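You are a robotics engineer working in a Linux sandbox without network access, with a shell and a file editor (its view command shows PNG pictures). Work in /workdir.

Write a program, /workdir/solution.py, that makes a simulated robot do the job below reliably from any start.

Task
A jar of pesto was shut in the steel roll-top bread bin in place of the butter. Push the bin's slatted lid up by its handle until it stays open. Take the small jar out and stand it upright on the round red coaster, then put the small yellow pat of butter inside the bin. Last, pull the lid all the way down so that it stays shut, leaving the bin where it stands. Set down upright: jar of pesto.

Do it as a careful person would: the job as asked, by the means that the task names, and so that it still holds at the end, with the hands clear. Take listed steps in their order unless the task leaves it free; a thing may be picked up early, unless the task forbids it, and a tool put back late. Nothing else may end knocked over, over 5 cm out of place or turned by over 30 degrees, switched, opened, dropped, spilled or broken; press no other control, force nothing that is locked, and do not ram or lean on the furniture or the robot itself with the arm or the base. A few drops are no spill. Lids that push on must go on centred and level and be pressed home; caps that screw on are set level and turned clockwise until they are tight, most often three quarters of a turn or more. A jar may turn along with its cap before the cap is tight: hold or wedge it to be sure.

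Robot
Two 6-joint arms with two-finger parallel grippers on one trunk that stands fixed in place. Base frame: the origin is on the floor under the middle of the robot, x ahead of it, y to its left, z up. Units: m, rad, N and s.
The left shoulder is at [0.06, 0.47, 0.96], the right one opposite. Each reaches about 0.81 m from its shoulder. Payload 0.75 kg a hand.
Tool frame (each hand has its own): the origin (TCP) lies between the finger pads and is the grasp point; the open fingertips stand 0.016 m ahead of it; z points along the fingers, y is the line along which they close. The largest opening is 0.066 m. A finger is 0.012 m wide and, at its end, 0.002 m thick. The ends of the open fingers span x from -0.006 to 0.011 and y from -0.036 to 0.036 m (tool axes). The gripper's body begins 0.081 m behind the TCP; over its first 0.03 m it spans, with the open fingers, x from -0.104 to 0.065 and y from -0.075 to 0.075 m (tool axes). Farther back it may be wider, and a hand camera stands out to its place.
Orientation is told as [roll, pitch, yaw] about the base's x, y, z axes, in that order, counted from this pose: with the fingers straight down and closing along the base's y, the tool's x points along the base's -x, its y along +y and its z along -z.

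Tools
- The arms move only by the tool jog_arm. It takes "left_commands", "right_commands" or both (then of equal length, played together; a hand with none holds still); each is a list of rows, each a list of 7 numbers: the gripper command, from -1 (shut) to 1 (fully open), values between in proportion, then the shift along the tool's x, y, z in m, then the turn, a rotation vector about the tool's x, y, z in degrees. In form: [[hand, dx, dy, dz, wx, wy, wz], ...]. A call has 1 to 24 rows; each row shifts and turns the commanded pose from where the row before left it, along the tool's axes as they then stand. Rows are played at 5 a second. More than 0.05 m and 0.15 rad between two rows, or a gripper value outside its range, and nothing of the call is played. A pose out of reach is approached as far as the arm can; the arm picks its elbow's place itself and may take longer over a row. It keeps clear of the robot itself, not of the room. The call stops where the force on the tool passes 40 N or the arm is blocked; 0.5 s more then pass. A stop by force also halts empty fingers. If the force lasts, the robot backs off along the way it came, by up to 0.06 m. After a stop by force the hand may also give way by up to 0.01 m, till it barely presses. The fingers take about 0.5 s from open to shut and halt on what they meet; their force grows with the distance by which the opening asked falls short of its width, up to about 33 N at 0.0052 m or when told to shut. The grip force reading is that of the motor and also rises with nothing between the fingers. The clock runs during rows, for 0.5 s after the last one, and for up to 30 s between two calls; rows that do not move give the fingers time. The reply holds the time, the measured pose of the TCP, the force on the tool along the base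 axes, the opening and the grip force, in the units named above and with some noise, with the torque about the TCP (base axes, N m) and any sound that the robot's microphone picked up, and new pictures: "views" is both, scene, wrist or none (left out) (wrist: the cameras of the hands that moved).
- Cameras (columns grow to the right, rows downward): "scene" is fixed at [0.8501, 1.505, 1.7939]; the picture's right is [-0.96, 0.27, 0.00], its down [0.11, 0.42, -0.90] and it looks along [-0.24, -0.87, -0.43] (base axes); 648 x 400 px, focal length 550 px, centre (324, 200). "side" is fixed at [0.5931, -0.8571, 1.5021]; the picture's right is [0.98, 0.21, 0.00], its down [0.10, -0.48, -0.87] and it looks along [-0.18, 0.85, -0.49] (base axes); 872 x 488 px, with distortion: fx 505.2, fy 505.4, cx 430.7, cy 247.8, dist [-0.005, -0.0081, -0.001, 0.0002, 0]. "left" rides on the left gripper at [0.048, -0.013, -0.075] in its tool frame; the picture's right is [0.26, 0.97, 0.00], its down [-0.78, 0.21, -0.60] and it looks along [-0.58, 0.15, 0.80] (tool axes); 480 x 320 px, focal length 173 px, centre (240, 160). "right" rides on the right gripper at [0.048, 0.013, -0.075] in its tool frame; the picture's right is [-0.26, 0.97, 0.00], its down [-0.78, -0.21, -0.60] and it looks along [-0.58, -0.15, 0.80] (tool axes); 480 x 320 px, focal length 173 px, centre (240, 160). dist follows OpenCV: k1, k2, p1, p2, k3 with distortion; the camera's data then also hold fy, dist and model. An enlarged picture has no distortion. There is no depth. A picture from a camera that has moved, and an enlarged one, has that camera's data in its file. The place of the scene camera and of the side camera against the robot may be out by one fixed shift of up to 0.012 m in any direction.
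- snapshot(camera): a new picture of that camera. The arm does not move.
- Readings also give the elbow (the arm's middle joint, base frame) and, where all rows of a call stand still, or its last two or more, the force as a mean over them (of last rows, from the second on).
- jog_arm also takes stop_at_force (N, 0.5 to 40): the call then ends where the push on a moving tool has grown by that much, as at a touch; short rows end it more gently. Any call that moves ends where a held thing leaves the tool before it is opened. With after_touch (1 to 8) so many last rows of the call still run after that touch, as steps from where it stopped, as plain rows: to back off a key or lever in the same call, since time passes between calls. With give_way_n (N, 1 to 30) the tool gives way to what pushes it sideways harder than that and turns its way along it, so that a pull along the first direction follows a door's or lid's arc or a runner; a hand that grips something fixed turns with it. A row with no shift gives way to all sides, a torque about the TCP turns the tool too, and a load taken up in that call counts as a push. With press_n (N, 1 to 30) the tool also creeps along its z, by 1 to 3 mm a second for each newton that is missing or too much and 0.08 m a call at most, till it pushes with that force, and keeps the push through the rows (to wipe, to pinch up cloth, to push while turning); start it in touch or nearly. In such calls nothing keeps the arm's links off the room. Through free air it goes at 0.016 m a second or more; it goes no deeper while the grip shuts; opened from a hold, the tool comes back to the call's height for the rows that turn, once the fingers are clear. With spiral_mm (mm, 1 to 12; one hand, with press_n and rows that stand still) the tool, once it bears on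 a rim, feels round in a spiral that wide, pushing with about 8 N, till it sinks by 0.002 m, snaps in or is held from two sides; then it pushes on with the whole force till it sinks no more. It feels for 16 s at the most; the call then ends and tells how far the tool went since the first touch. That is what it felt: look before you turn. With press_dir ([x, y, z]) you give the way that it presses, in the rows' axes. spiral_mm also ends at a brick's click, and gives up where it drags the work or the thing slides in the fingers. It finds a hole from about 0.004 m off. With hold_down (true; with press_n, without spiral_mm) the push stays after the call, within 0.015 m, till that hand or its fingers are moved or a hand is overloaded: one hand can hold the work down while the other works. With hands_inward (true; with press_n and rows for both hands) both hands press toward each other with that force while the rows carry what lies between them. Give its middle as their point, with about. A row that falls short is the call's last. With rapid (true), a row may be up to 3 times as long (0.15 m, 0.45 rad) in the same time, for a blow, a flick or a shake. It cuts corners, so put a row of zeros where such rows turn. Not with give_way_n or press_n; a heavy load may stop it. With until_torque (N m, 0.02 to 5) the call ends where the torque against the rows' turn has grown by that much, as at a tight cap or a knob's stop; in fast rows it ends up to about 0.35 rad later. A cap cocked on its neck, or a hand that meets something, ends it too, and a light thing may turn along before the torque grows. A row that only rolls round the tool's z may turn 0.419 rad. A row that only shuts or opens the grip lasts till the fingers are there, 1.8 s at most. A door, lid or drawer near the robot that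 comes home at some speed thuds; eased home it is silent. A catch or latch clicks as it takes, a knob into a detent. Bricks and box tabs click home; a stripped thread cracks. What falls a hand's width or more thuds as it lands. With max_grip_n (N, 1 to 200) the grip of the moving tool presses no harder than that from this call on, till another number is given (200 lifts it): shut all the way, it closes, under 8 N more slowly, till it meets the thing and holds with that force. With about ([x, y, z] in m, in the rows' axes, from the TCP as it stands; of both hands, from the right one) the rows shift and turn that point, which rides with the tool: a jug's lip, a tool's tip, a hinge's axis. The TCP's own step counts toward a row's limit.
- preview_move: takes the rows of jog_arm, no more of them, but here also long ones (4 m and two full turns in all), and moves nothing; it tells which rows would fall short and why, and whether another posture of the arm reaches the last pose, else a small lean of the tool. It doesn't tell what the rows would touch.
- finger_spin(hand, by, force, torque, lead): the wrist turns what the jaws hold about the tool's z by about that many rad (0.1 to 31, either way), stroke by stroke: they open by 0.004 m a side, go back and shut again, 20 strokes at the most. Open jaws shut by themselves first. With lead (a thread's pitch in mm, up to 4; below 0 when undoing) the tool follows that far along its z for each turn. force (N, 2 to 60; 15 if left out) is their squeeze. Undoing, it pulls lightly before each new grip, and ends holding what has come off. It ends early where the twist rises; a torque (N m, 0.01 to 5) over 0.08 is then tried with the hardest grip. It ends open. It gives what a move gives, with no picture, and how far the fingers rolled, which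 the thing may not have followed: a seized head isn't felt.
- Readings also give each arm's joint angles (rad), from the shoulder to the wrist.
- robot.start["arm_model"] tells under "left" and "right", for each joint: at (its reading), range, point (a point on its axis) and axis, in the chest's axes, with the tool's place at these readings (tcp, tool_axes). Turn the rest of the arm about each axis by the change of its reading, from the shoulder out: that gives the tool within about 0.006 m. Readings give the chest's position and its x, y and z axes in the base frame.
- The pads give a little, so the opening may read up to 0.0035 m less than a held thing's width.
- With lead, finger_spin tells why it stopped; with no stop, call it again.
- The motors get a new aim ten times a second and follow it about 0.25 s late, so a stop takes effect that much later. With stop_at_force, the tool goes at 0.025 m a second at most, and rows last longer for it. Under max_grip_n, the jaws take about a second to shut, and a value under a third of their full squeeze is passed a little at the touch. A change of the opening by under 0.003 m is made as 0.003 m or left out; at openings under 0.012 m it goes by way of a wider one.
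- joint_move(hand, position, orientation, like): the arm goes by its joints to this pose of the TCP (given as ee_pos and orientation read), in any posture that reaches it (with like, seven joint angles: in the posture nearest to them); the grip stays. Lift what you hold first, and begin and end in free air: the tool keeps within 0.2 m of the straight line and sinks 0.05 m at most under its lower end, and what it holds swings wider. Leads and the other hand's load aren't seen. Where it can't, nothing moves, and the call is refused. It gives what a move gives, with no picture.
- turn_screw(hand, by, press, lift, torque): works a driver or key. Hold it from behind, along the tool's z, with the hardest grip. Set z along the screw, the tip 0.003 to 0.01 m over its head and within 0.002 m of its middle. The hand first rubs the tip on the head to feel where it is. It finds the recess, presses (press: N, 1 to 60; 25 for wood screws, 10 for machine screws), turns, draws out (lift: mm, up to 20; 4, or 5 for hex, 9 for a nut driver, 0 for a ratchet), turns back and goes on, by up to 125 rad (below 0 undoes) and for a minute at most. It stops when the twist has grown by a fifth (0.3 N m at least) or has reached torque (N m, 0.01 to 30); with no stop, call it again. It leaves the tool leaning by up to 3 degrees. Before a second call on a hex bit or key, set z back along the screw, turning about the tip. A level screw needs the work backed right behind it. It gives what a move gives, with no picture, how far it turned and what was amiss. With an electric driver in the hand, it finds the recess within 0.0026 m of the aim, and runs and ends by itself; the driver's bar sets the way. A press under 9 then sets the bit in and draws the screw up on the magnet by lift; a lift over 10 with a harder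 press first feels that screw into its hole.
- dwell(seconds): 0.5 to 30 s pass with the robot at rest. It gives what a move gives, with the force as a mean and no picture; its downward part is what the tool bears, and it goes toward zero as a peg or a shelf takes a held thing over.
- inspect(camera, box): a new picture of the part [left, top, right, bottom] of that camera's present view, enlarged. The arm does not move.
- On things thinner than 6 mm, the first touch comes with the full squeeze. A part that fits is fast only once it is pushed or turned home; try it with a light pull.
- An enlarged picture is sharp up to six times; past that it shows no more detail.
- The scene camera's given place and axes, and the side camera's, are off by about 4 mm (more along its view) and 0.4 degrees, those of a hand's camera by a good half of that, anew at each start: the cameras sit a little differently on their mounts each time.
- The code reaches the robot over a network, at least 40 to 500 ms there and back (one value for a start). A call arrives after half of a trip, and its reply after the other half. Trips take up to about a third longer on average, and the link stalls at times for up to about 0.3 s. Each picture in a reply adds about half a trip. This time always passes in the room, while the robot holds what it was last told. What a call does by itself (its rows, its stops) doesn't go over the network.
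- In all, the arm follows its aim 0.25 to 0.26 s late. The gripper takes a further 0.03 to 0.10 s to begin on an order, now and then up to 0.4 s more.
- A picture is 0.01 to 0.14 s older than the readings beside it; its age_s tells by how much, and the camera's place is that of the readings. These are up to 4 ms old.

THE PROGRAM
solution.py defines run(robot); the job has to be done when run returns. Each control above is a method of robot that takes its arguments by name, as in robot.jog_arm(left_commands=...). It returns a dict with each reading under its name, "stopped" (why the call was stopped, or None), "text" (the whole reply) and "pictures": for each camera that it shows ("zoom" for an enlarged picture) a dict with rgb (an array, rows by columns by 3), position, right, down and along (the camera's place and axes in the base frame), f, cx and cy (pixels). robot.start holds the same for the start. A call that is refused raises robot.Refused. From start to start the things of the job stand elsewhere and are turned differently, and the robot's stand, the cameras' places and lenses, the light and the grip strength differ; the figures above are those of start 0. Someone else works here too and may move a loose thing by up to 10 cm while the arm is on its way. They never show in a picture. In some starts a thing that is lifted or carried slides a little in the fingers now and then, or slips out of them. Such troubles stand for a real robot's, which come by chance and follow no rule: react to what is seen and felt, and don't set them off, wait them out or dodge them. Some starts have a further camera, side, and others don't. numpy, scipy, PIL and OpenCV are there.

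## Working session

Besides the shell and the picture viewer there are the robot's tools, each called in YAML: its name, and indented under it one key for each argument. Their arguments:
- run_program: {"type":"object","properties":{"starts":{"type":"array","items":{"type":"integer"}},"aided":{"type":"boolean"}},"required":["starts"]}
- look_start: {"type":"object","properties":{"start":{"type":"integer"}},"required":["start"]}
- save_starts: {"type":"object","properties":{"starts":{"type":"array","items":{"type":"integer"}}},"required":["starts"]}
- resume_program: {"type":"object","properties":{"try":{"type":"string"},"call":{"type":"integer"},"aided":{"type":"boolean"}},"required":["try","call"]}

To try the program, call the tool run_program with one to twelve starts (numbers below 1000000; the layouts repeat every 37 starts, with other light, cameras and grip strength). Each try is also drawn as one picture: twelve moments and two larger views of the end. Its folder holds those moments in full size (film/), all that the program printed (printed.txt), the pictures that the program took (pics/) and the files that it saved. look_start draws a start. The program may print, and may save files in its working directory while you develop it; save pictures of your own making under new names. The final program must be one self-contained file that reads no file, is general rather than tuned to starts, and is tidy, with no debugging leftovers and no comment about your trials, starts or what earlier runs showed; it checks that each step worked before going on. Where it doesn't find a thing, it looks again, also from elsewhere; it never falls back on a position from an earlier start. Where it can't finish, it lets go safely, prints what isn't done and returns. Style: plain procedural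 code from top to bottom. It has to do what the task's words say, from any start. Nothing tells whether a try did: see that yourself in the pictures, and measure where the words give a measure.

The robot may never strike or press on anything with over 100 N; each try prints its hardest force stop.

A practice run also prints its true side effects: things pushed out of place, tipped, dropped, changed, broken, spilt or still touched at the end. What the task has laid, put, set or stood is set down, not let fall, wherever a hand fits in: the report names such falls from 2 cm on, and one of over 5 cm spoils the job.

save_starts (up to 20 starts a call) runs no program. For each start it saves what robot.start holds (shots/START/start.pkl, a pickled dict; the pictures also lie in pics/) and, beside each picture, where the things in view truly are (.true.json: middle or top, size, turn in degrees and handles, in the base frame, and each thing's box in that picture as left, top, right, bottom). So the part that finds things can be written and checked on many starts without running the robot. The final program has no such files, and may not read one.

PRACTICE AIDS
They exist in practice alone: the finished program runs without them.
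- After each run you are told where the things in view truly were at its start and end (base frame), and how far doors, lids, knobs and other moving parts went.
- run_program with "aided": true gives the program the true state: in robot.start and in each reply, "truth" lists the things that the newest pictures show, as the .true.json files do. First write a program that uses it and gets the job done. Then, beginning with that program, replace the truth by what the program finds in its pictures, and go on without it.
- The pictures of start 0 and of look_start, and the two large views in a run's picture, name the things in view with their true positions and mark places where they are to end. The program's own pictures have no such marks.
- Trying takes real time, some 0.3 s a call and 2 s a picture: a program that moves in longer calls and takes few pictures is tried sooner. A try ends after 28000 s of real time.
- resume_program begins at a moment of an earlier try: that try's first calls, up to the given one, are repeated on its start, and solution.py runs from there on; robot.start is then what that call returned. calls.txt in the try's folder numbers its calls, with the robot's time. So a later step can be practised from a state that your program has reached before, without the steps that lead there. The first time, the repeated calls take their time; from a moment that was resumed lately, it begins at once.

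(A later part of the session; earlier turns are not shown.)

```bash
cd /workdir && ls -la . src old && cat build.sh && cat final.py && wc -l src/*.py
```

```text
.:
total 327896
drwxr-xr-x   9 agent agent      4096 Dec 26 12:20 .
drwxr-xr-x  22 root  root       4096 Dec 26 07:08 ..
-rw-r--r--   1 agent agent       671 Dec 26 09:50 base19.txt
-rw-r--r--   1 agent agent        78 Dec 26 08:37 build.sh
-rw-r--r--   1 agent agent  32314443 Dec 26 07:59 c1.pkl
-rw-r--r--   1 agent agent      1232 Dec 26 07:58 c1.py
-rw-r--r--   1 agent agent      1279 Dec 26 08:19 c10.py
-rw-r--r--   1 agent agent      2426 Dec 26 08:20 c11.py
-rw-r--r--   1 agent agent      1219 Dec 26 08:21 c12.py
-rw-r--r--   1 agent agent       833 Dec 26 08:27 c13.py
-rw-r--r--   1 agent agent      1469 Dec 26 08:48 c14.py
-rw-r--r--   1 agent agent      3617 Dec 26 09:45 c15.py
-rw-r--r--   1 agent agent       633 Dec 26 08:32 c16.py
-rw-r--r--   1 agent agent       968 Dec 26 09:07 c17.py
-rw-r--r--   1 agent agent      1068 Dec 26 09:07 c18.py
-rw-r--r--   1 agent agent      1993 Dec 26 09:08 c19.py
-rw-r--r--   1 agent agent       785 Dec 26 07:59 c2.py
-rw-r--r--   1 agent agent      1409 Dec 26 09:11 c20.py
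-rw-r--r--   1 agent agent      1125 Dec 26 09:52 c21.py
-rw-r--r--   1 agent agent      1392 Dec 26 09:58 c22.py
-rw-r--r--   1 agent agent       358 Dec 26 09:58 c23.py
-rw-r--r--   1 agent agent       717 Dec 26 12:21 c24.py
-rw-r--r--   1 agent agent      1769 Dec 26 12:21 c25.py
-rw-r--r--   1 agent agent      1342 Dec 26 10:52 c26.py
-rw-r--r--   1 agent agent       767 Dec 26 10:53 c27.py
-rw-r--r--   1 agent agent       498 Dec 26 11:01 c28.py
-rw-r--r--   1 agent agent       971 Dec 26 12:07 c29.py
-rw-r--r--   1 agent agent  43477557 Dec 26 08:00 c3.pkl
-rw-r--r--   1 agent agent      4487 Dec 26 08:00 c3.py
-rw-r--r--   1 agent agent      1401 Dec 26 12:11 c30.py
-rw-r--r--   1 agent agent      1700 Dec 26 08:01 c4.py
-rw-r--r--   1 agent agent       902 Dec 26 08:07 c5.py
-rw-r--r--   1 agent agent       419 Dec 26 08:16 c6.py
-rw-r--r--   1 agent agent  44260154 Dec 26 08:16 c7.pkl
-rw-r--r--   1 agent agent      1878 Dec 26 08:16 c7.py
-rw-r--r--   1 agent agent      2440 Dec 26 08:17 c8.py
-rw-r--r--   1 agent agent       959 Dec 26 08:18 c9.py
-rw-r--r--   1 agent agent       659 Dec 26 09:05 calls.py
-rw-r--r--   1 agent agent    124234 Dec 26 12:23 ends.pkl
-rw-r--r--   1 agent agent      1575 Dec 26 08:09 fake.py
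-rw-r--r--   1 agent agent       343 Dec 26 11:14 final.py
-rw-r--r--   1 agent agent      5750 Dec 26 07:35 fit.py
-rw-r--r--   1 agent agent  10264638 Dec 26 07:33 geo.pkl
-rw-r--r--   1 agent agent      2951 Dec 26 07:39 geo.py
-rw-r--r--   1 agent agent       740 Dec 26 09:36 jc.py
-rw-r--r--   1 agent agent      1114 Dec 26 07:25 kin.py
-rw-r--r--   1 agent agent      1113 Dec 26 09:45 lib.py
-rw-r--r--   1 agent agent 204397466 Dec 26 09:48 looks.pkl
-rw-r--r--   1 agent agent       729 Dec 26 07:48 mont.py
-rw-r--r--   1 agent agent      4242 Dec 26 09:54 new19.txt
drwxr-xr-x   8 agent agent      4096 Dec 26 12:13 old
-rw-r--r--   1 agent agent      3305 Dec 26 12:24 p1.txt
-rw-r--r--   1 agent agent      3579 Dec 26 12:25 p2.txt
-rw-r--r--   1 agent agent    536977 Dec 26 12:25 paths.pkl
drwxr-xr-x   2 agent agent      4096 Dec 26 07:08 pics
-rw-r--r--   1 agent agent      5629 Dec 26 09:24 plan_butter.txt
-rw-r--r--   1 agent agent      5649 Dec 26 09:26 plan_coaster.txt
-rw-r--r--   1 agent agent      5820 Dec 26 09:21 plan_jar.txt
-rw-r--r--   1 agent agent      4749 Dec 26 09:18 plan_none.txt
drwxr-xr-x 102 agent agent      4096 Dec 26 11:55 runs
drwxr-xr-x  62 agent agent      4096 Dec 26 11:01 shots
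-rw-r--r--   1 agent agent     64062 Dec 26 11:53 solution.py
drwxr-xr-x   2 agent agent      4096 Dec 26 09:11 src
drwxr-xr-x   3 agent agent      4096 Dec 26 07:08 start0
-rw-r--r--   1 agent agent      1200 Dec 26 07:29 t1.py
-rw-r--r--   1 agent agent      4356 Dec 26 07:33 t2.py
-rw-r--r--   1 agent agent       853 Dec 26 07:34 t3.py
-rw-r--r--   1 agent agent       675 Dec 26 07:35 t4.py
-rw-r--r--   1 agent agent       827 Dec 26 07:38 t5.py
-rw-r--r--   1 agent agent      1407 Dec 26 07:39 t6.py
-rw-r--r--   1 agent agent      1358 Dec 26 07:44 t7.py
-rw-r--r--   1 agent agent      1441 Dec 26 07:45 t8.py
-rw-r--r--   1 agent agent       408 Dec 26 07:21 truth.py
drwxr-xr-x   2 agent agent      4096 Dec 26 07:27 v
-rw-r--r--   1 agent agent       558 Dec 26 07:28 vis.py

old:
total 100
drwxr-xr-x 8 agent agent  4096 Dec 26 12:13 .
drwxr-xr-x 9 agent agent  4096 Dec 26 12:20 ..
-rw-r--r-- 1 agent agent  6613 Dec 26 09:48 c_things4.py
-rw-r--r-- 1 agent agent 57493 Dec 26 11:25 final_v1.py
drwxr-xr-x 2 agent agent  4096 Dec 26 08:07 src1
drwxr-xr-x 2 agent agent  4096 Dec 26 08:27 src2
drwxr-xr-x 2 agent agent  4096 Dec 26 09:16 src3
drwxr-xr-x 2 agent agent  4096 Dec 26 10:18 src4
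drwxr-xr-x 2 agent agent  4096 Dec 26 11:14 src5
drwxr-xr-x 2 agent agent  4096 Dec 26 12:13 src6

src:
total 92
drwxr-xr-x 2 agent agent  4096 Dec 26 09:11 .
drwxr-xr-x 9 agent agent  4096 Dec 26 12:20 ..
-rw-r--r-- 1 agent agent  6017 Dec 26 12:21 a_base.py
-rw-r--r-- 1 agent agent  5962 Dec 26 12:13 b_move.py
-rw-r--r-- 1 agent agent 14876 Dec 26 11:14 c_see.py
-rw-r--r-- 1 agent agent  7950 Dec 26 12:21 c_things.py
-rw-r--r-- 1 agent agent 10344 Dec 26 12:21 c_zplan.py
-rw-r--r-- 1 agent agent  3751 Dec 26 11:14 d_lid.py
-rw-r--r-- 1 agent agent 10797 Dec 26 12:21 d_move.py
-rw-r--r-- 1 agent agent  1434 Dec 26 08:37 x_run.py
-rw-r--r-- 1 agent agent  2497 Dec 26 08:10 x_test.py
-rw-r--r-- 1 agent agent  5277 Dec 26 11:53 z_dev.py
cd /workdir; cat src/[a-d]_*.py ${1:-src/x_run.py} src/z_dev.py > solution.py
import glob, re
parts = [open(f).read().strip("\n") for f in sorted(glob.glob("src/[a-d]_*.py")) + ["src/x_run.py"]]
text = "\n\n\n".join(parts) + "\n"
text = "".join(l for l in text.splitlines(True) if not re.match(r"\s*trace(_\w+)?\(", l))
assert "trace" not in text
open("solution.py", "w").write(text)
compile(text, "solution.py", "exec")
  142 src/a_base.py
  137 src/b_move.py
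  290 src/c_see.py
  155 src/c_things.py
  205 src/c_zplan.py
   86 src/d_lid.py
  225 src/d_move.py
   31 src/x_run.py
   52 src/x_test.py
   98 src/z_dev.py
 1421 total
```

```bash
cd /workdir && cat src/a_*.py src/b_*.py
```

```text
"""Open the bread bin, stand its jar on the coaster, put the butter in, shut the lid."""
import cv2
import numpy as np
from scipy.ndimage import gaussian_filter1d, map_coordinates
from scipy.optimize import least_squares, minimize
from scipy.spatial.transform import Rotation

# The bin's own frame: origin on the counter under the hinge's middle, x to the back, y along the hinge.
COUNTER = 0.91
HINGE = np.array([0.0, 0.0, 0.134])
BAR = np.array([-0.144, 0.0, 0.032])
SEAMS = np.array([[-123.5, -120.2, -114, -103.7, -89.2, -70.5, -52.3, -30, -6], [0] * 9,
                  [10, 33.4, 56.8, 77.6, 96.2, 111.5, 122.8, 131, 133.5]]).T / 1000
BIN_FLOOR = 0.006
LID_OPEN = np.radians(103)
JAR_RADIUS, JAR_HEIGHT, CAP_RADIUS, CAP_HEIGHT = 0.025, 0.07, 0.022, 0.0165
COASTER_RADIUS, COASTER_HEIGHT, COASTER_RED = 0.045, 0.005, 0.039
BUTTER = np.array([0.03, 0.024, 0.014])

# The radius and the height that each thing takes up.
SIZE = {"jar": (JAR_RADIUS, JAR_HEIGHT), "butter": (0.019, BUTTER[2]), "coaster": (COASTER_RADIUS, 0.01)}

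# How each is held: the grip's height on it and place on the pads, the fingers' pitch and how much that may change
# on the way, their opening before, during and after, their force, and its berth as a share of the hand's.
HOLD = {"jar": dict(height=0.042, pad=0.002, pitch=38, tilt=0,
                    wide=0.066, width=0.048, loose=0.066, force=40, berth=0.35),
        "butter": dict(height=0.015, pad=0.008, pitch=52, tilt=22,
                       wide=0.056, width=0.026, loose=0.042, force=4, berth=0.7)}
APPROACH, LIFT, HOVER = 0.06, 0.012, 0.02
WORST = 15  # A grip or a set-down that costs more than this has no room.

SHOULDER = {"left": np.array([0.06, 0.47, 0.96]), "right": np.array([0.06, -0.47, 0.96])}
SIDE = {"left": -1, "right": 1}
UPPER_ARM, FOREARM, HAND, ELBOW_KINK = 0.3058, 0.3, 0.1997, 0.1958
JOINT_RANGE = np.array([[-3.0, -1.75, 0.15, -2.95, 0.0, -2.95], [3.0, 1.2, 3.05, 2.95, 2.19, 2.95]])
TOOL_DOWN = np.diag([-1.0, 1.0, -1.0])
TOOL_AHEAD = np.array([[0.0, 0.0, 1.0], [0.0, 1.0, 0.0], [-1.0, 0.0, 0.0]])
WIDEST = 0.066
UP = np.array([0.0, 0.0, 1.0])

# What the pictures of the bin have taught so far, and its covariance: the bin's x, y and heading,
# the lid's angle, then for each arm the errors of its six joint readings and of its camera's place.
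KNOWN = np.zeros(22)
DOUBT = np.zeros((22, 22))
LID = 3
JOINTS = {"left": slice(4, 10), "right": slice(13, 19)}
LENS = {"left": slice(10, 13), "right": slice(19, 22)}

ARM = {"left": {}, "right": {}}
THINGS = {}


# ---------------------------------------------------------------- geometry

def rot(vector):
    return Rotation.from_rotvec(vector).as_matrix()


def rotvec(matrix):
    return Rotation.from_matrix(matrix).as_rotvec()


def norm(vector):
    return float(np.linalg.norm(vector))


def columns(*values):
    return np.stack(np.broadcast_arrays(*values), axis=-1)


def tool_axes(heading, pitch, roll=0.0):
    """Fingers pointing along `heading`, `pitch` below level and closing level if not rolled (degrees)."""
    return Rotation.from_euler("ZYZ", columns(heading, pitch + 90, roll), degrees=True).as_matrix()


def heading_to(hand, point):
    way = point - SHOULDER[hand]
    return np.degrees(np.arctan2(way[..., 1], way[..., 0]))


def bin_pose():
    return np.r_[KNOWN[:2], COUNTER], rot(KNOWN[2] * UP)


def from_bin(points):
    origin, axes = bin_pose()
    return np.asarray(points) @ axes.T + origin


def to_bin(points):
    origin, axes = bin_pose()
    return (np.asarray(points) - origin) @ axes


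def with_lid(points, angle):
    """Where points of the shut lid are once it is turned up by `angle`."""
    return (np.asarray(points) - HINGE) @ rot([0, angle, 0]).T + HINGE


def forward(hand, q):
    side = SIDE[hand]
    waist = rot([0, 0, side * q[0]])
    elbow = SHOULDER[hand] + waist @ rot([0, q[1] + ELBOW_KINK, 0]) @ (UPPER_ARM * UP)
    forearm = waist @ rot([0, q[1] + q[2] - np.pi / 2, 0])
    axes = forearm @ rot([side * q[3], 0, 0]) @ rot([0, q[4], 0]) @ rot([side * q[5], 0, 0]) @ TOOL_AHEAD
    return elbow + FOREARM * forearm[:, 0] + HAND * axes[:, 2], axes


def inverse(hand, points, axes):
    """Joint angles for tool poses; the elbow comes out straight where a pose is out of reach."""
    side = SIDE[hand]
    x, y, z = (points - HAND * axes[..., 2] - SHOULDER[hand]).T
    cosine = (x * x + y * y + z * z - UPPER_ARM ** 2 - FOREARM ** 2) / (2 * UPPER_ARM * FOREARM)
    bend = np.arccos(np.clip(cosine, -1, 1))
    waist, elbow = np.arctan2(y, x), bend + ELBOW_KINK
    shoulder = (np.arctan2(np.hypot(x, y), z) - ELBOW_KINK
                - np.arctan2(FOREARM * np.sin(bend), UPPER_ARM + FOREARM * np.cos(bend)))
    forearm = Rotation.from_euler("ZY", columns(waist, shoulder + elbow - np.pi / 2))
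    m = forearm.inv().as_matrix() @ axes @ TOOL_AHEAD.T
    return columns(side * waist, shoulder, elbow, side * np.arctan2(m[..., 1, 0], -m[..., 2, 0]),
                   np.arccos(np.clip(m[..., 0, 0], -1, 1)), side * np.arctan2(m[..., 0, 1], m[..., 0, 2]))


def between(first, last, shares):
    """Poses at these shares of the straight way from one pose to another."""
    turns = rot(np.outer(shares, rotvec(last[1] @ first[1].T)))
    return first[0] + np.outer(shares, last[0] - first[0]), turns @ first[1]


def search(score, spread, stages, count, brood=1500):
    """Maximise score(guesses, stage) round zero by keeping and varying the best of many guesses."""
    random = np.random.default_rng(0)
    guesses = random.uniform(-1, 1, (count, len(spread))) * spread
    for k, stage in enumerate(stages):
        scores = score(guesses, stage)
        best = guesses[np.argsort(-scores)[:max(5, int(brood / 7.5 * 0.6 ** k))]]
        a, b, c = best[random.integers(len(best), size=(3, brood))]
        noise = random.normal(size=a.shape) * spread * 0.12 * 0.65 ** k
        guesses = np.vstack([best, a + 0.3 * (b - c) * random.random((brood, 1)) + noise * random.random((brood, 1))])
    return best[0], float(scores.max())


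# ---------------------------------------------------------------- moving the arms

def note(reply):
    """Keep the newest readings of both arms."""
    for hand, arm in ARM.items():
        if hand + "_ee_pos" in reply:
            axes = Rotation.from_euler("xyz", reply[hand + "_orientation"]).as_matrix() @ TOOL_DOWN
            arm.update(read=(np.array(reply[hand + "_ee_pos"]), axes), opening=reply[hand + "_opening"],
                       joints=reply[hand + "_joint angles"])
    return reply


def begin(robot):
    note(robot.start)
    for arm in ARM.values():
        arm.update(aim=arm["read"], home=arm["read"], grip=1.0,
                   load=np.zeros((0, 3)), way=np.zeros(6), bias=np.zeros(6))
    THINGS.clear()
    KNOWN[:] = 0
    arm_doubt = [0.016, 0.012, 0.014, 0.04, 0.03, 0.04, 0.002, 0.002, 0.002]
    DOUBT[:] = np.diag(np.r_[np.zeros(4), arm_doubt, arm_doubt] ** 2)


def true_joints(hand):
    return inverse(hand, *ARM[hand]["read"]) + KNOWN[JOINTS[hand]]


def true_pose(hand):
    return forward(hand, true_joints(hand))


def aim_for(hand, q):
    """The pose that the soft joints have to be told to get to q against sag and friction, going the way they go now."""
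    lever = UPPER_ARM * np.sin(q[1] + ELBOW_KINK) + FOREARM / 2 * np.sin(q[1] + q[2]) + 0.025
    friction = np.array([0.002, 0.0095 + 0.027 * lever, 0.004, 0.001, 0.002, 0.001])
    sag = np.array([0, 0.085 * lever - 0.0065, 0, 0, 0, 0])
    return forward(hand, q - KNOWN[JOINTS[hand]] + ARM[hand]["way"] * friction - sag + ARM[hand]["bias"])


def rest(robot, hand):
    """After a stop, tell the arm to stay just where it is, so that its commanded pose is known again."""
    arm = ARM[hand]
    arm["way"][:] = 0
    point, axes = arm["aim"] = aim_for(hand, true_joints(hand))
    angles = Rotation.from_matrix(axes @ TOOL_DOWN).as_euler("xyz")
    try:
        note(robot.joint_move(hand=hand, position=point.tolist(), orientation=angles.tolist(), like=arm["joints"]))
    except robot.Refused:
        trace("stopped", "rest refused")
        arm["aim"] = arm["read"]


def play(robot, hand, aims, **options):
    """Send commanded poses as rows. True if the arm was stopped or fell short."""
    arm = ARM[hand]
    rows = []
    for point, axes in aims:
        last_point, last_axes = arm["aim"]
        shift, turn = point - last_point, rotvec(last_axes.T @ axes)
        parts = int(max(norm(shift) / 0.048, norm(turn) / 0.145)) + 1
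        for k in range(parts):
            step = (last_axes @ rot(turn * k / parts)).T @ shift / parts
            rows.append([float(v) for v in (arm["grip"], *step, *np.degrees(turn / parts))])
        arm["aim"] = point, axes
    for part in np.array_split(rows, -(-len(rows) // 24)):
        try:
            reply = note(robot.jog_arm(**{hand + "_commands": part.tolist()}, **options))
        except robot.Refused:
            reply = {"stopped": "refused"}
        if reply["stopped"] or "out of reach" in reply["text"]:
            trace("stopped", hand, reply["stopped"] or "short")
            rest(robot, hand)
            return True
    return False


def has_slipped(hand):
    return len(ARM[hand]["load"]) > 0 and ARM[hand]["opening"] < ARM[hand]["held"] - 0.003


def travel(robot, hand, poses, speed=0.12, free=True):
    """Go along straight lines through true poses. True if the arm was stopped."""
    arm = ARM[hand]
    pose, q = true_pose(hand), true_joints(hand)
    start, turned_at, path = q, q.copy(), []
    for goal in poses:
        qs = np.unwrap(np.vstack([q, inverse(hand, *between(pose, goal, np.linspace(0, 1, 25)))]), axis=0)[1:]
        stretch = np.clip((qs[1:, 2:3] - 0.3) / 0.8, 0.3, 1.0)
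        joint_time = (np.abs(np.diff(qs, axis=0)) / stretch / [0.5, 0.35, 0.5, 0.8, 0.7, 0.9]).max(axis=1)
        clock = np.r_[0, np.cumsum(np.maximum(joint_time, norm(goal[0] - pose[0]) / 24 / speed) + 1e-6)]
        for t in np.linspace(0, clock[-1], int(clock[-1] / 0.2) + 2)[1:]:
            path.append(np.array([np.interp(t, clock, column) for column in qs.T]))
        pose, q = goal, qs[-1]
    lowest, highest = np.minimum(JOINT_RANGE[0], start - 0.02), np.maximum(JOINT_RANGE[1], start + 0.02)
    if (path < lowest).any() or (path > highest).any():
        trace("stopped", hand, "range")
        return True
    aims = []
    for q in path:
        moved = np.abs(q - turned_at) > 0.002
        arm["way"][moved] = np.sign(q - turned_at)[moved]
        turned_at[moved] = q[moved]
        aims.append(aim_for(hand, q))
    if play(robot, hand, aims + aims[-1:]):
        return True
    if free:
        now = true_joints(hand)
        error = (q - now + np.pi) % (2 * np.pi) - np.pi
        learnt = (np.abs(now - start) > 0.003) | (error * arm["way"] > 0.002)
        arm["bias"] = np.clip(arm["bias"] + 0.7 * error * learnt, -0.02, 0.02)
    return False


def move(robot, hand, poses, speed=0.12, within=0.012):
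    """Travel through free air and close in on the last pose. True if the tool got there."""
    for attempt in range(4):
        stopped = travel(robot, hand, poses, speed)
        here = true_pose(hand)[0]
        trace("move", hand, attempt, np.round((here - poses[-1][0]) * 1000, 1))
        if has_slipped(hand):
            return False
        if not stopped and norm(here - poses[-1][0]) < within:
            return True
        nearest = int(np.argmin([norm(point - here) for point, _ in poses])) if stopped else len(poses) - 1
        poses, speed = poses[nearest:], speed / 2 if stopped else speed
    return not stopped and norm(here - poses[-1][0]) < within + 0.006


def set_fingers(robot, hand, width, force=200):
    """Open or shut the fingers with the arm at rest. Returns the opening that is read then."""
    arm = ARM[hand]
    if arm["grip"] != 2 * width / WIDEST - 1:
        arm["grip"] = 2 * width / WIDEST - 1
        play(robot, hand, [arm["aim"]] * (3 if force == 200 else 7), max_grip_n=force)
    return arm["opening"]
```

```bash
cd /workdir && cat src/c_zplan.py src/d_move.py src/x_run.py
```

```text
# ---------------------------------------------------------------- room for the hand

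def block(x, y, z, step=0.016):
    grid = [np.linspace(a, b, int(np.ceil((b - a) / step)) + 1) for a, b in (x, y, z)]
    points = np.stack(np.meshgrid(*grid), -1).reshape(-1, 3)
    return points[((points == points.min(axis=0)) | (points == points.max(axis=0))).any(axis=1)]


def hand_points(hand, width):
    """Points on the fingers, rail, both camera bodies and wrist, in tool axes."""
    fingers = []
    for z in np.linspace(0.016, -0.08, 8):
        broad = np.interp(z, [-0.08, -0.06, -0.045, 0.016], [0.012, 0.02, 0.029, 0.006])
        thick = np.interp(z, [-0.035, 0.016], [0.025, 0.003])
        fingers += [[x, s * (width / 2 + y), z] for x in (-broad, broad) for y in (0, thick) for s in (-1, 1)]
    camera = 0.013 * SIDE[hand]
    return np.vstack([fingers, block((-0.032, 0.032), (-0.075, 0.075), (-0.111, -0.081), 0.03),
                      block((0.04, 0.065), (camera - 0.012, camera + 0.012), (-0.095, -0.07), 0.03),
                      block((-0.104, -0.05), (-0.022, 0.022), (-0.125, -0.075), 0.03),
                      block((-0.035, 0.035), (-0.04, 0.04), (-0.24, -0.12), 0.045)])


def body_of(hand):
    return np.vstack([hand_points(hand, ARM[hand]["opening"]), ARM[hand]["load"]])


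def counter_edge():
    return min(from_bin([[-0.135, -0.186, 0], [-0.135, 0.186, 0]])[:, 0])


def gaps(points, ignored=None):
    """How far each point is from the bin, its lid, the counter and the things that stand about."""
    local = to_bin(points).astype(np.float32)
    x, y, z = local[..., 0], np.abs(local[..., 1]), local[..., 2]
    beside = np.maximum(y - 0.186, 0)
    outside = np.where(x < 0, np.hypot(x, np.maximum(z - 0.01, 0)) - 0.117, np.maximum(z - 0.127, x - 0.112))
    near = np.hypot(np.maximum(outside, 0), np.maximum(np.abs(y - 0.183) - 0.003, 0))
    roof = np.hypot(np.maximum(np.abs(x - 0.0625) - 0.0495, 0), z - 0.123)
    bar = with_lid(BAR, KNOWN[LID])
    handle = np.hypot(np.hypot(x - bar[0], z - bar[2]), np.maximum(y - 0.05, 0)) - 0.005
    shut = with_lid(local, -KNOWN[LID]).astype(np.float32)
    ahead, up = 0.002 - shut[..., 0], shut[..., 2] - 0.01
    lid = np.hypot(np.hypot(np.maximum(ahead, 0), np.maximum(up, 0)) - 0.123, np.minimum(np.minimum(ahead, up), 0))
    ground = np.where((y < 0.19) & (x > -0.125), BIN_FLOOR, 0)
    counter = np.hypot(np.maximum(counter_edge() - points[..., 0], 0), np.maximum(z - ground + 0.004, 0))
    clutter = np.maximum(0.175 - x, z - 0.35)
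    found = [near, np.hypot(np.minimum(roof, lid), beside), handle, counter, clutter]
    for name, (radius, height) in SIZE.items():
        if name in THINGS and name != ignored:
            way = points - THINGS[name]["foot"]
            aside, above = np.hypot(way[..., 0], way[..., 1]) - radius, way[..., 2] - height
            found.append(np.hypot(np.maximum(aside, 0), np.maximum(above, 0)))
    return np.maximum(np.min(found, axis=0), 0)


def trouble(hand, poses, body, ignored=None, berth=1.0):
    """A cost for each pose that soars as the body comes near something or a joint near the end of its range."""
    points, axes = poses
    room = gaps(points[:, None] + body @ axes.transpose(0, 2, 1), ignored) / berth
    crowding = 4 * np.exp(-room / 0.0035).sum(axis=1)
    q = inverse(hand, points, axes)
    slack = columns(q[:, 2] - 0.72, q[:, 4] - 0.22, 2.1 - q[:, 4], 2.4 - np.abs(q[:, 3]), 2.7 - np.abs(q[:, 5]))
    return crowding + np.exp(-np.maximum(slack, -0.5) / 0.08).sum(axis=1)


def step_costs(hand, poses, costs, paths):
    """What each step of each path costs, by its length, by what its poses cost and by how far the joints swing."""
    points, q, costs = (part.reshape(paths, len(part) // paths, -1) for part in (poses[0], inverse(hand, *poses), costs))
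    count = points.shape[1]
    steps = np.linalg.norm(np.diff(points, axis=1), axis=2) + 0.06 / count
    return (costs[:, 1:, 0] + costs[:, :-1, 0] + 0.15) * steps + count / 300 * (np.diff(q, axis=1) ** 2).sum(axis=2)


def tents(corners):
    """For each inner corner of a path, how much of that corner's detour each step takes."""
    return np.array([np.interp(range(corners[-1] + 1), corners, peak) for peak in np.eye(len(corners))[1:-1]]).T


def route(hand, start, goal):
    """Poses for a short way from start to goal that keeps the empty hand clear of everything."""
    body, corners = body_of(hand), [0, 9, 21, 30]
    straight, axes = between(start, goal, np.linspace(0, 1, corners[-1] + 1))

    def poses(guesses):
        detours = (tents(corners) @ guesses.reshape(len(guesses), -1, 4)).reshape(-1, 4)
        turns = np.tile(axes, (len(guesses), 1, 1)) @ rot(np.outer(detours[:, 3], [0, 1, 0]))
        return np.tile(straight, (len(guesses), 1)) + detours[:, :3], turns

    def score(guesses, stage):
        path = poses(guesses)
        tilts = 0.05 * (guesses[:, 3::4] ** 2).sum(axis=1)
        return -step_costs(hand, path, trouble(hand, path, body), len(guesses)).sum(axis=1) - tilts

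    if trouble(hand, (straight, axes), body).max() < 0.05:
        return [goal]
    best = search(score, np.tile([0.15, 0.15, 0.15, 0.35], 2), range(10), 400, 100)[0]
    points, turns = poses(best[None])
    trace_route(hand, points, turns, body, best)
    return [(points[k], turns[k]) for k in corners[1:]]


def go(robot, hand, goal, speed=0.15, within=0.012):
    """Take the empty hand round everything to a pose in free air. True if it got there."""
    return move(robot, hand, route(hand, true_pose(hand), goal), speed, within)


def round_the_wall(first, last):
    """Evenly spaced points from one point to another, round the front of the bin's right wall if that lies between."""
    (_, y0, z0), (_, y1, z1) = to_bin([first, last])
    bend = np.zeros((0, 3))
    if (y0 + 0.183) * (y1 + 0.183) < 0:
        arc = np.linspace(-1.2, 1.2, 9) * np.sign(y1 - y0)
        bend = columns(-0.116 - 0.04 * np.cos(arc), -0.183 + 0.04 * np.sin(arc), min(z0, z1))
    corners = np.vstack([first, from_bin(bend[(bend[:, 1] - y0) * (bend[:, 1] - y1) < 0]), last])
    along = np.r_[0, np.cumsum(np.linalg.norm(np.diff(corners, axis=0), axis=1))]
    spots = np.linspace(0, along[-1], int(along[-1] / 0.009) + 7)
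    return columns(*(np.interp(spots, along, column) for column in corners.T))


def peril(hand, points, axes):
    """A cost for each tool pose that grows as the load gets high, or near and beyond the counter's edge."""
    load = points[:, None] + ARM[hand]["load"] @ axes.transpose(0, 2, 1)
    high, outside = load[..., 2].min(axis=1) - COUNTER, counter_edge() + 0.015 - load[..., 0].mean(axis=1)
    overhang = 0.004 * np.logaddexp(0, outside / 0.004)
    return (RISK * overhang + 2 * np.abs(high)) * (1 + (high / 0.035) ** 2)


RISK, TILT, ITER = 25, 3, 150


def polish(costs_of, detours):
    """Lower the sum of a path's step costs by varying all of its inner poses, every other one at a time."""
    unit = np.array([0.01, 0.01, 0.15, 0.15])
    nudges = np.zeros((9, *detours.shape))
    for k in range(8):
        nudges[k + 1, 1 + k % 2:-1:2, k // 2] = 1

    def padded(values):
        return np.pad(values.reshape(-1, 4), ((1, 1), (0, 0))) * unit

    def cost_and_slopes(values):
        costs = costs_of(padded(values) + 0.003 * nudges * unit)
        rises = (costs - costs[0]) / costs[0].sum() / 0.003
        return np.log(costs[0].sum()), np.einsum("kp,kpd->pd", rises[:, 1:] + rises[:, :-1], nudges[:, 1:-1]).ravel()

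    first = (detours / unit)[1:-1].ravel()
    return padded(minimize(cost_and_slopes, first, jac=True, method="L-BFGS-B", options={"maxfun": ITER}).x)


def route_with_load(hand, start, goal, berth):
    """Closely spaced poses from start to goal that keep the load level, low and as far as can be over the counter."""
    body, line = body_of(hand), round_the_wall(start[0], goal[0])
    berths = np.interp(body[:, 2], [-0.06, -0.03], [1, berth])
    axes = between(start, goal, np.linspace(0, 1, len(line)))[1]
    aside = np.cross(UP, gaussian_filter1d(np.gradient(line, axis=0), 2, axis=0))
    aside /= np.linalg.norm(aside, axis=1, keepdims=True) + 1e-9
    shares = tents(np.linspace(0, len(line) - 1, 6).astype(int))

    def poses(detours):
        points = line + detours[..., :1] * aside + detours[..., 1:2] * UP
        swings, tilts = rot(np.outer(detours[..., 2], UP)), rot(np.outer(detours[..., 3], [0, 1, 0]))
        return points.reshape(-1, 3), swings @ np.tile(axes, (len(detours), 1, 1)) @ tilts

    def costs_of(detours):
        path = poses(detours)
        costs = trouble(hand, path, body, berth=berths) + peril(hand, *path) + TILT * detours[..., 3].ravel() ** 2
        return step_costs(hand, path, costs, len(detours))

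    def score(guesses, stage):
        return -costs_of(shares @ guesses.reshape(len(guesses), -1, 4)).sum(axis=1)

    rough = search(score, np.tile([0.06, 0.025, 0.5, 0.2], 4), range(7), 250, 70)[0]
    points, turns = poses(polish(costs_of, shares @ rough.reshape(-1, 4))[None])
    trace_route(hand, points, turns, body, rough)
    return list(zip(points, turns))[1:]


def easiest(cost_of, spread, fuss):
    """The variation of up to `spread` that costs least, where going to the limit of one costs `fuss`; and its cost."""
    def score(guesses, stage):
        return -cost_of(*guesses.T) - fuss * ((guesses / spread) ** 2 + (guesses / spread) ** 12).sum(axis=1) / 2

    best, fit = search(score, np.array(spread), range(6), 600, 150)
    return best, -fit


def view_of(hand, target, distance, pitch, turn):
    """A pose near the one asked for, from which the hand's camera sees the target between the open fingers."""
    body = body_of(hand)

    def pose(farther, steeper, turned):
        axes = tool_axes(heading_to(hand, target) + turn + turned, pitch + steeper)
        seen = np.multiply.outer(distance + farther, [-0.25, 0, 0.97]) + [0.048, 0, -0.075]
        return target - np.einsum("...ij,...j->...i", axes, seen), axes

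    return pose(*easiest(lambda *change: trouble(hand, pose(*change), body), [0.1, 30, 40], 1.0)[0])


def bring_out(robot, hand):
    """Make room for this hand by sending the other one home."""
    for other, arm in ARM.items():
        if other != hand and norm(arm["read"][0] - arm["home"][0]) > 0.08:
            go(robot, other, arm["home"], within=0.03)


# ---------------------------------------------------------------- carrying the jar and the butter

def hold_pose(name, foot, heading, pitch, back=0.0):
    """The tool's pose for holding a thing that stands at `foot`, or short of that by `back`."""
    axes = tool_axes(heading, pitch)
    return foot + HOLD[name]["height"] * UP - (HOLD[name]["pad"] + back) * axes[..., 2], axes


def hold_trouble(hand, name, opening, foot, heading, pitch):
    body = hand_points(hand, opening)
    body = body[body[:, 2] < -0.02]
    return sum(trouble(hand, hold_pose(name, foot + up * UP, heading, pitch, back), body, name)
               for up, back in ((0, 0), (LIFT, 0), (0, APPROACH))) / 1.5


def plan_leg(hand, name, thing, target, room=(0, 0)):
    """The easiest way for one hand to take a thing to within `room` of the target: its poses' terms and a cost."""
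    hold = HOLD[name]

    def plan(steeper, first, last, tilt, x, y):
        foot = target + columns(x * room[0], y * room[1], 0) @ bin_pose()[1].T
        return ((thing["foot"], heading_to(hand, thing["foot"]) + first, hold["pitch"] + steeper),
                (foot, heading_to(hand, target) + last, hold["pitch"] + steeper + tilt * hold["tilt"]))

    def cost_of(*change):
        take, put = plan(*change)
        skew = (take[1] - thing["heading"] + 45) % 90 - 45 if name == "butter" else 0
        crowding = hold_trouble(hand, name, hold["wide"], *take) + hold_trouble(hand, name, hold["loose"], *put)
        return crowding + (skew / 18) ** 2

    best, cost = easiest(cost_of, [16, 65, 65, 1, 1, 1], 0.5)
    take, put = plan(*best)
    return {"hand": hand, "take": take, "put": put, "cost": cost}


def direct_leg(name, thing, target, room=(0, 0)):
    return min((plan_leg(hand, name, thing, target, room) for hand in ARM), key=lambda leg: leg["cost"])


def next_leg(name, thing, target, room):
    """The first leg of the easiest way to the target: straight there, or by a stop where it is gripped anew."""
    legs = [dict(direct_leg(name, thing, target, room), last=True)]
    if legs[0]["cost"] > 1.5:
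        stops = [from_bin([SIZE[name][0] - 0.112, y, BIN_FLOOR]) for y in (-0.08, -0.1, -0.12, -0.135)]
        stops += [np.r_[KNOWN[0] - 0.075, from_bin([-0.075, y, 0])[1], COUNTER] for y in (-0.24, -0.27, -0.3, -0.4)]
        for foot in stops:
            if all(norm((foot - THINGS[other]["foot"])[:2]) > (0.02 if other == name else 0.075) for other in THINGS):
                leg = direct_leg(name, thing, foot)
                onward = direct_leg(name, {"foot": foot, "heading": leg["put"][1]}, target, room)
                legs.append(dict(leg, cost=leg["cost"] + onward["cost"] + 0.7, last=False))
    return min(legs, key=lambda leg: leg["cost"])


def find(robot, hand, name):
    """Look for a thing where it was last seen, then all over. Returns all that its picture shows, or nothing."""
    views = [(hand, THINGS[name]["foot"], *how) for how in ((0.24, 55, 0), (0.32, 65, -20))] if name in THINGS else []
    places = (-0.06, -0.3, -0.45, -0.6, 0.08) if name == "jar" else (-0.3, -0.45, -0.6, -0.06, 0.08)
    views += [("right", from_bin([-0.03, y, 0.0]), 0.32, 55, turn) for turn in (-10, -35) for y in places]
    for hand, target, distance, pitch, turn in views:
        bring_out(robot, hand)
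        set_fingers(robot, hand, WIDEST)
        go(robot, hand, view_of(hand, target + 0.02 * UP, distance, pitch, turn * SIDE[hand]), within=0.03)
        seen = look(robot, hand, name)
        if name in seen:
            return seen
    return {}


def let_go(robot, hand, width):
    """Open the fingers and draw them straight back."""
    ARM[hand]["load"] = np.zeros((0, 3))
    set_fingers(robot, hand, width)
    point, axes = true_pose(hand)
    move(robot, hand, [(point - APPROACH * axes[:, 2] + 0.004 * UP, axes)], 0.05)


def place_below(hand, name, pitch):
    """The foot, heading and pitch for putting the held thing straight down, and whether there is room for that."""
    point, axes = true_pose(hand)
    foot = on_ground(point + HOLD[name]["pad"] * axes[:, 2], name)
    heading = np.degrees(np.arctan2(axes[1, 2], axes[0, 2]))
    solid = foot[0] > counter_edge() + 0.03 and abs(abs(to_bin(foot)[1]) - 0.183) > SIZE[name][0] + 0.005
    roomy = hold_trouble(hand, name, HOLD[name]["loose"], foot, np.array([heading]), pitch) < WORST
    return (foot, heading, pitch), solid and roomy


def put_down(robot, hand, name, foot, heading, pitch):
    """Lower the held thing, if it is still there, till it bears on what is under it; then let go."""
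    point, axes = hold_pose(name, foot, heading, pitch)
    first, last = true_pose(hand)[0][2], point[2] - 0.004
    for height in np.linspace(first, last, int(abs(first - last) / 0.008) + 2)[1:]:
        point[2] = height
        if ARM[hand]["opening"] < 0.01 or travel(robot, hand, [(point, axes)], 0.025, free=False):
            break
        if true_pose(hand)[0][2] > height + 0.008:
            break
    trace_grip("down", hand, name, foot)
    THINGS[name] = {"foot": foot, "heading": heading, "range": 1.0}
    let_go(robot, hand, HOLD[name]["loose"])


def line_up(robot, hand, name, planned, heading, pitch):
    """Close in on the thing with the open hand, looking after each step. False if it isn't where it was planned for."""
    foot, close = planned, False
    for attempt in range(4):
        pose = hold_pose(name, foot, heading, pitch, 0.045 if close else APPROACH)
        if not (move(robot, hand, [pose], 0.05, 0.003) if close else go(robot, hand, pose, within=0.006)):
            return False
        if name not in look(robot, hand, name) or norm(THINGS[name]["foot"] - planned) > 0.025:
            return False
        agrees, foot = norm(THINGS[name]["foot"] - foot) < 0.009, THINGS[name]["foot"]
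        if agrees and close:
            return True
        close = agrees
    return False


def pick_up(robot, hand, name, planned, heading, pitch):
    """Grip the thing and lift it. True if it is in the hand then."""
    arm, hold = ARM[hand], HOLD[name]
    bring_out(robot, hand)
    set_fingers(robot, hand, hold["wide"])
    if not line_up(robot, hand, name, planned, heading, pitch):
        let_go(robot, hand, hold["wide"])
        return False
    foot = THINGS[name]["foot"]
    point, axes = hold_pose(name, foot, heading, pitch)
    travel(robot, hand, [(point, axes)], 0.04, free=False)
    trace_grip("before", hand, name, foot)
    if set_fingers(robot, hand, 0.0, hold["force"]) > hold["width"] + 0.008:
        travel(robot, hand, [(point + 0.004 * UP, axes)], 0.005, free=False)
    trace_grip("gripped", hand, name, foot)
    if abs(arm["opening"] - hold["width"]) > 0.012:
        let_go(robot, hand, hold["wide"])
        return False
    arm.update(load=(shape_of(name) + foot - point) @ axes, held=arm["opening"])
    del THINGS[name]
    travel(robot, hand, [(point + LIFT * UP, axes)], 0.035)
    if has_slipped(hand):
        trace("!lost", "in the lift", arm["opening"])
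        put_down(robot, hand, name, *place_below(hand, name, pitch)[0])
        return False
    return True


def haul(robot, hand, name, goal):
    """Take the load to a pose a few centimetres at a time, checking the grip after each. True if it got there."""
    poses = route_with_load(hand, true_pose(hand), goal, HOLD[name]["berth"])
    stretches = [poses[k:k + 4] for k in range(0, len(poses), 4)]
    return all(move(robot, hand, stretch, 0.065, 0.004 if stretch is stretches[-1] else 0.008) for stretch in stretches)


def carry(robot, name, leg):
    """Pick a thing up and put it down as planned. If it slips or the way is barred, put it down where it is."""
    hand, arm, sunk = leg["hand"], ARM[leg["hand"]], 0.0
    trace("!leg", name, hand, "%.1f" % leg["cost"], np.round(leg["take"][1:]), np.round(leg["put"][1:]), np.round(to_bin(leg["put"][0])[:2], 3))
    if not pick_up(robot, hand, name, *leg["take"]):
        trace("!no pick")
        return
    for place in (leg["put"], leg["put"], leg["take"]):
        foot, heading, pitch = place
        if haul(robot, hand, name, hold_pose(name, foot + (HOVER + sunk) * UP, heading, pitch)):
            break
        place, room = place_below(hand, name, pitch)
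        trace("!lost", arm["opening"], room, np.round(to_bin(true_pose(hand)[0]), 3))
        if room or arm["opening"] < 0.01:
            break
        if has_slipped(hand):
            point, axes = true_pose(hand)
            drop = (point + arm["load"] @ axes.T)[:, 2].min() - COUNTER
            arm.update(load=arm["load"] - drop * axes[2], held=arm["opening"])
            sunk += drop
    put_down(robot, hand, name, *place)


def goal_of(name):
    """Where a thing is to stand, and how much room there is round that spot."""
    if name == "jar":
        return THINGS["coaster"]["foot"] + COASTER_HEIGHT * UP, (0.003, 0.003)
    return from_bin([-0.05, -0.06, BIN_FLOOR]), (0.03, 0.07)


def is_in_place(name, seen):
    if name == "jar":
        return norm((seen["jar"]["foot"] - seen.get("coaster", THINGS["coaster"])["foot"])[:2]) < 0.017
    x, y, _ = to_bin(seen["butter"]["foot"])
    return -0.087 < x < 0.1 and abs(y) < 0.18


def make_way(robot):
    """Move the butter aside if the jar, once on the coaster, would keep the hand from it."""
    for attempt in range(3):
        jar, THINGS["jar"] = THINGS["jar"], {"foot": goal_of("jar")[0]}
        aside = {"foot": np.r_[KNOWN[0] - 0.03, THINGS["coaster"]["foot"][1] - 0.18, COUNTER], "heading": 0.0}
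        now, then = (direct_leg("butter", thing, aside["foot"])["cost"] for thing in (THINGS["butter"], aside))
        THINGS["jar"] = jar
        leg = direct_leg("butter", THINGS["butter"], aside["foot"])
        trace("clear", now, then, leg["cost"])
        if now < max(then, leg["cost"]) + 2 or leg["cost"] > WORST:
            return
        carry(robot, "butter", leg)
        find(robot, leg["hand"], "butter")


def bring(robot, name):
    """Carry a thing to its place, leg by leg, until a look shows it there. False if that doesn't come about."""
    hand = "right"
    for attempt in range(9):
        seen = find(robot, hand, name)
        if seen and name == "jar" and "coaster" not in seen and is_in_place(name, seen):
            seen.update(find(robot, hand, "coaster"))
        if not seen or is_in_place(name, seen):
            return bool(seen)
        if name == "jar" and not is_in_place("butter", THINGS):
            make_way(robot)
        leg = next_leg(name, THINGS[name], *goal_of(name))
        if name == "jar" and leg["last"]:
            find(robot, leg["hand"], "coaster")
            leg = plan_leg(leg["hand"], name, THINGS[name], *goal_of(name))
        hand = leg["hand"]
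        if leg["cost"] < WORST:
            carry(robot, name, leg)
    return False


# ---------------------------------------------------------------- the job

def do_job(robot):
    """Do the steps in their order. Returns what isn't done, or None."""
    for hand in ARM:
        sight_on_fingers(robot, hand)
    if not any(find_bin(robot) for attempt in range(3)) or not see_bin(robot, "right"):
        return "The bread bin wasn't found; nothing is done."
    if not set_lid(robot, LID_OPEN, np.radians(7)):
        return "The lid doesn't stay open; the jar and the butter aren't moved."
    see_bin(robot, "right")
    for name in ("coaster", "butter"):
        if name not in THINGS and not find(robot, "right", name):
            return f"The {name} wasn't found; the jar and the butter aren't moved and the lid is open."
    if not bring(robot, "jar"):
        return "The jar isn't on the coaster, the butter isn't in the bin and the lid is open."
    if not bring(robot, "butter"):
        return "The butter isn't in the bin and the lid is open."
    if not bring(robot, "jar"):
        return "The jar is no longer on the coaster and the lid is open."
    if not set_lid(robot, 0.0, np.radians(2)):
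        return "The lid isn't shut."
    return None


def run(robot):
    begin(robot)
    undone = do_job(robot)
    for hand, arm in ARM.items():
        go(robot, hand, arm["home"], within=0.03)
    print(undone or "Done: the jar stands on the coaster, the butter is in the bin and the lid is shut.")
```

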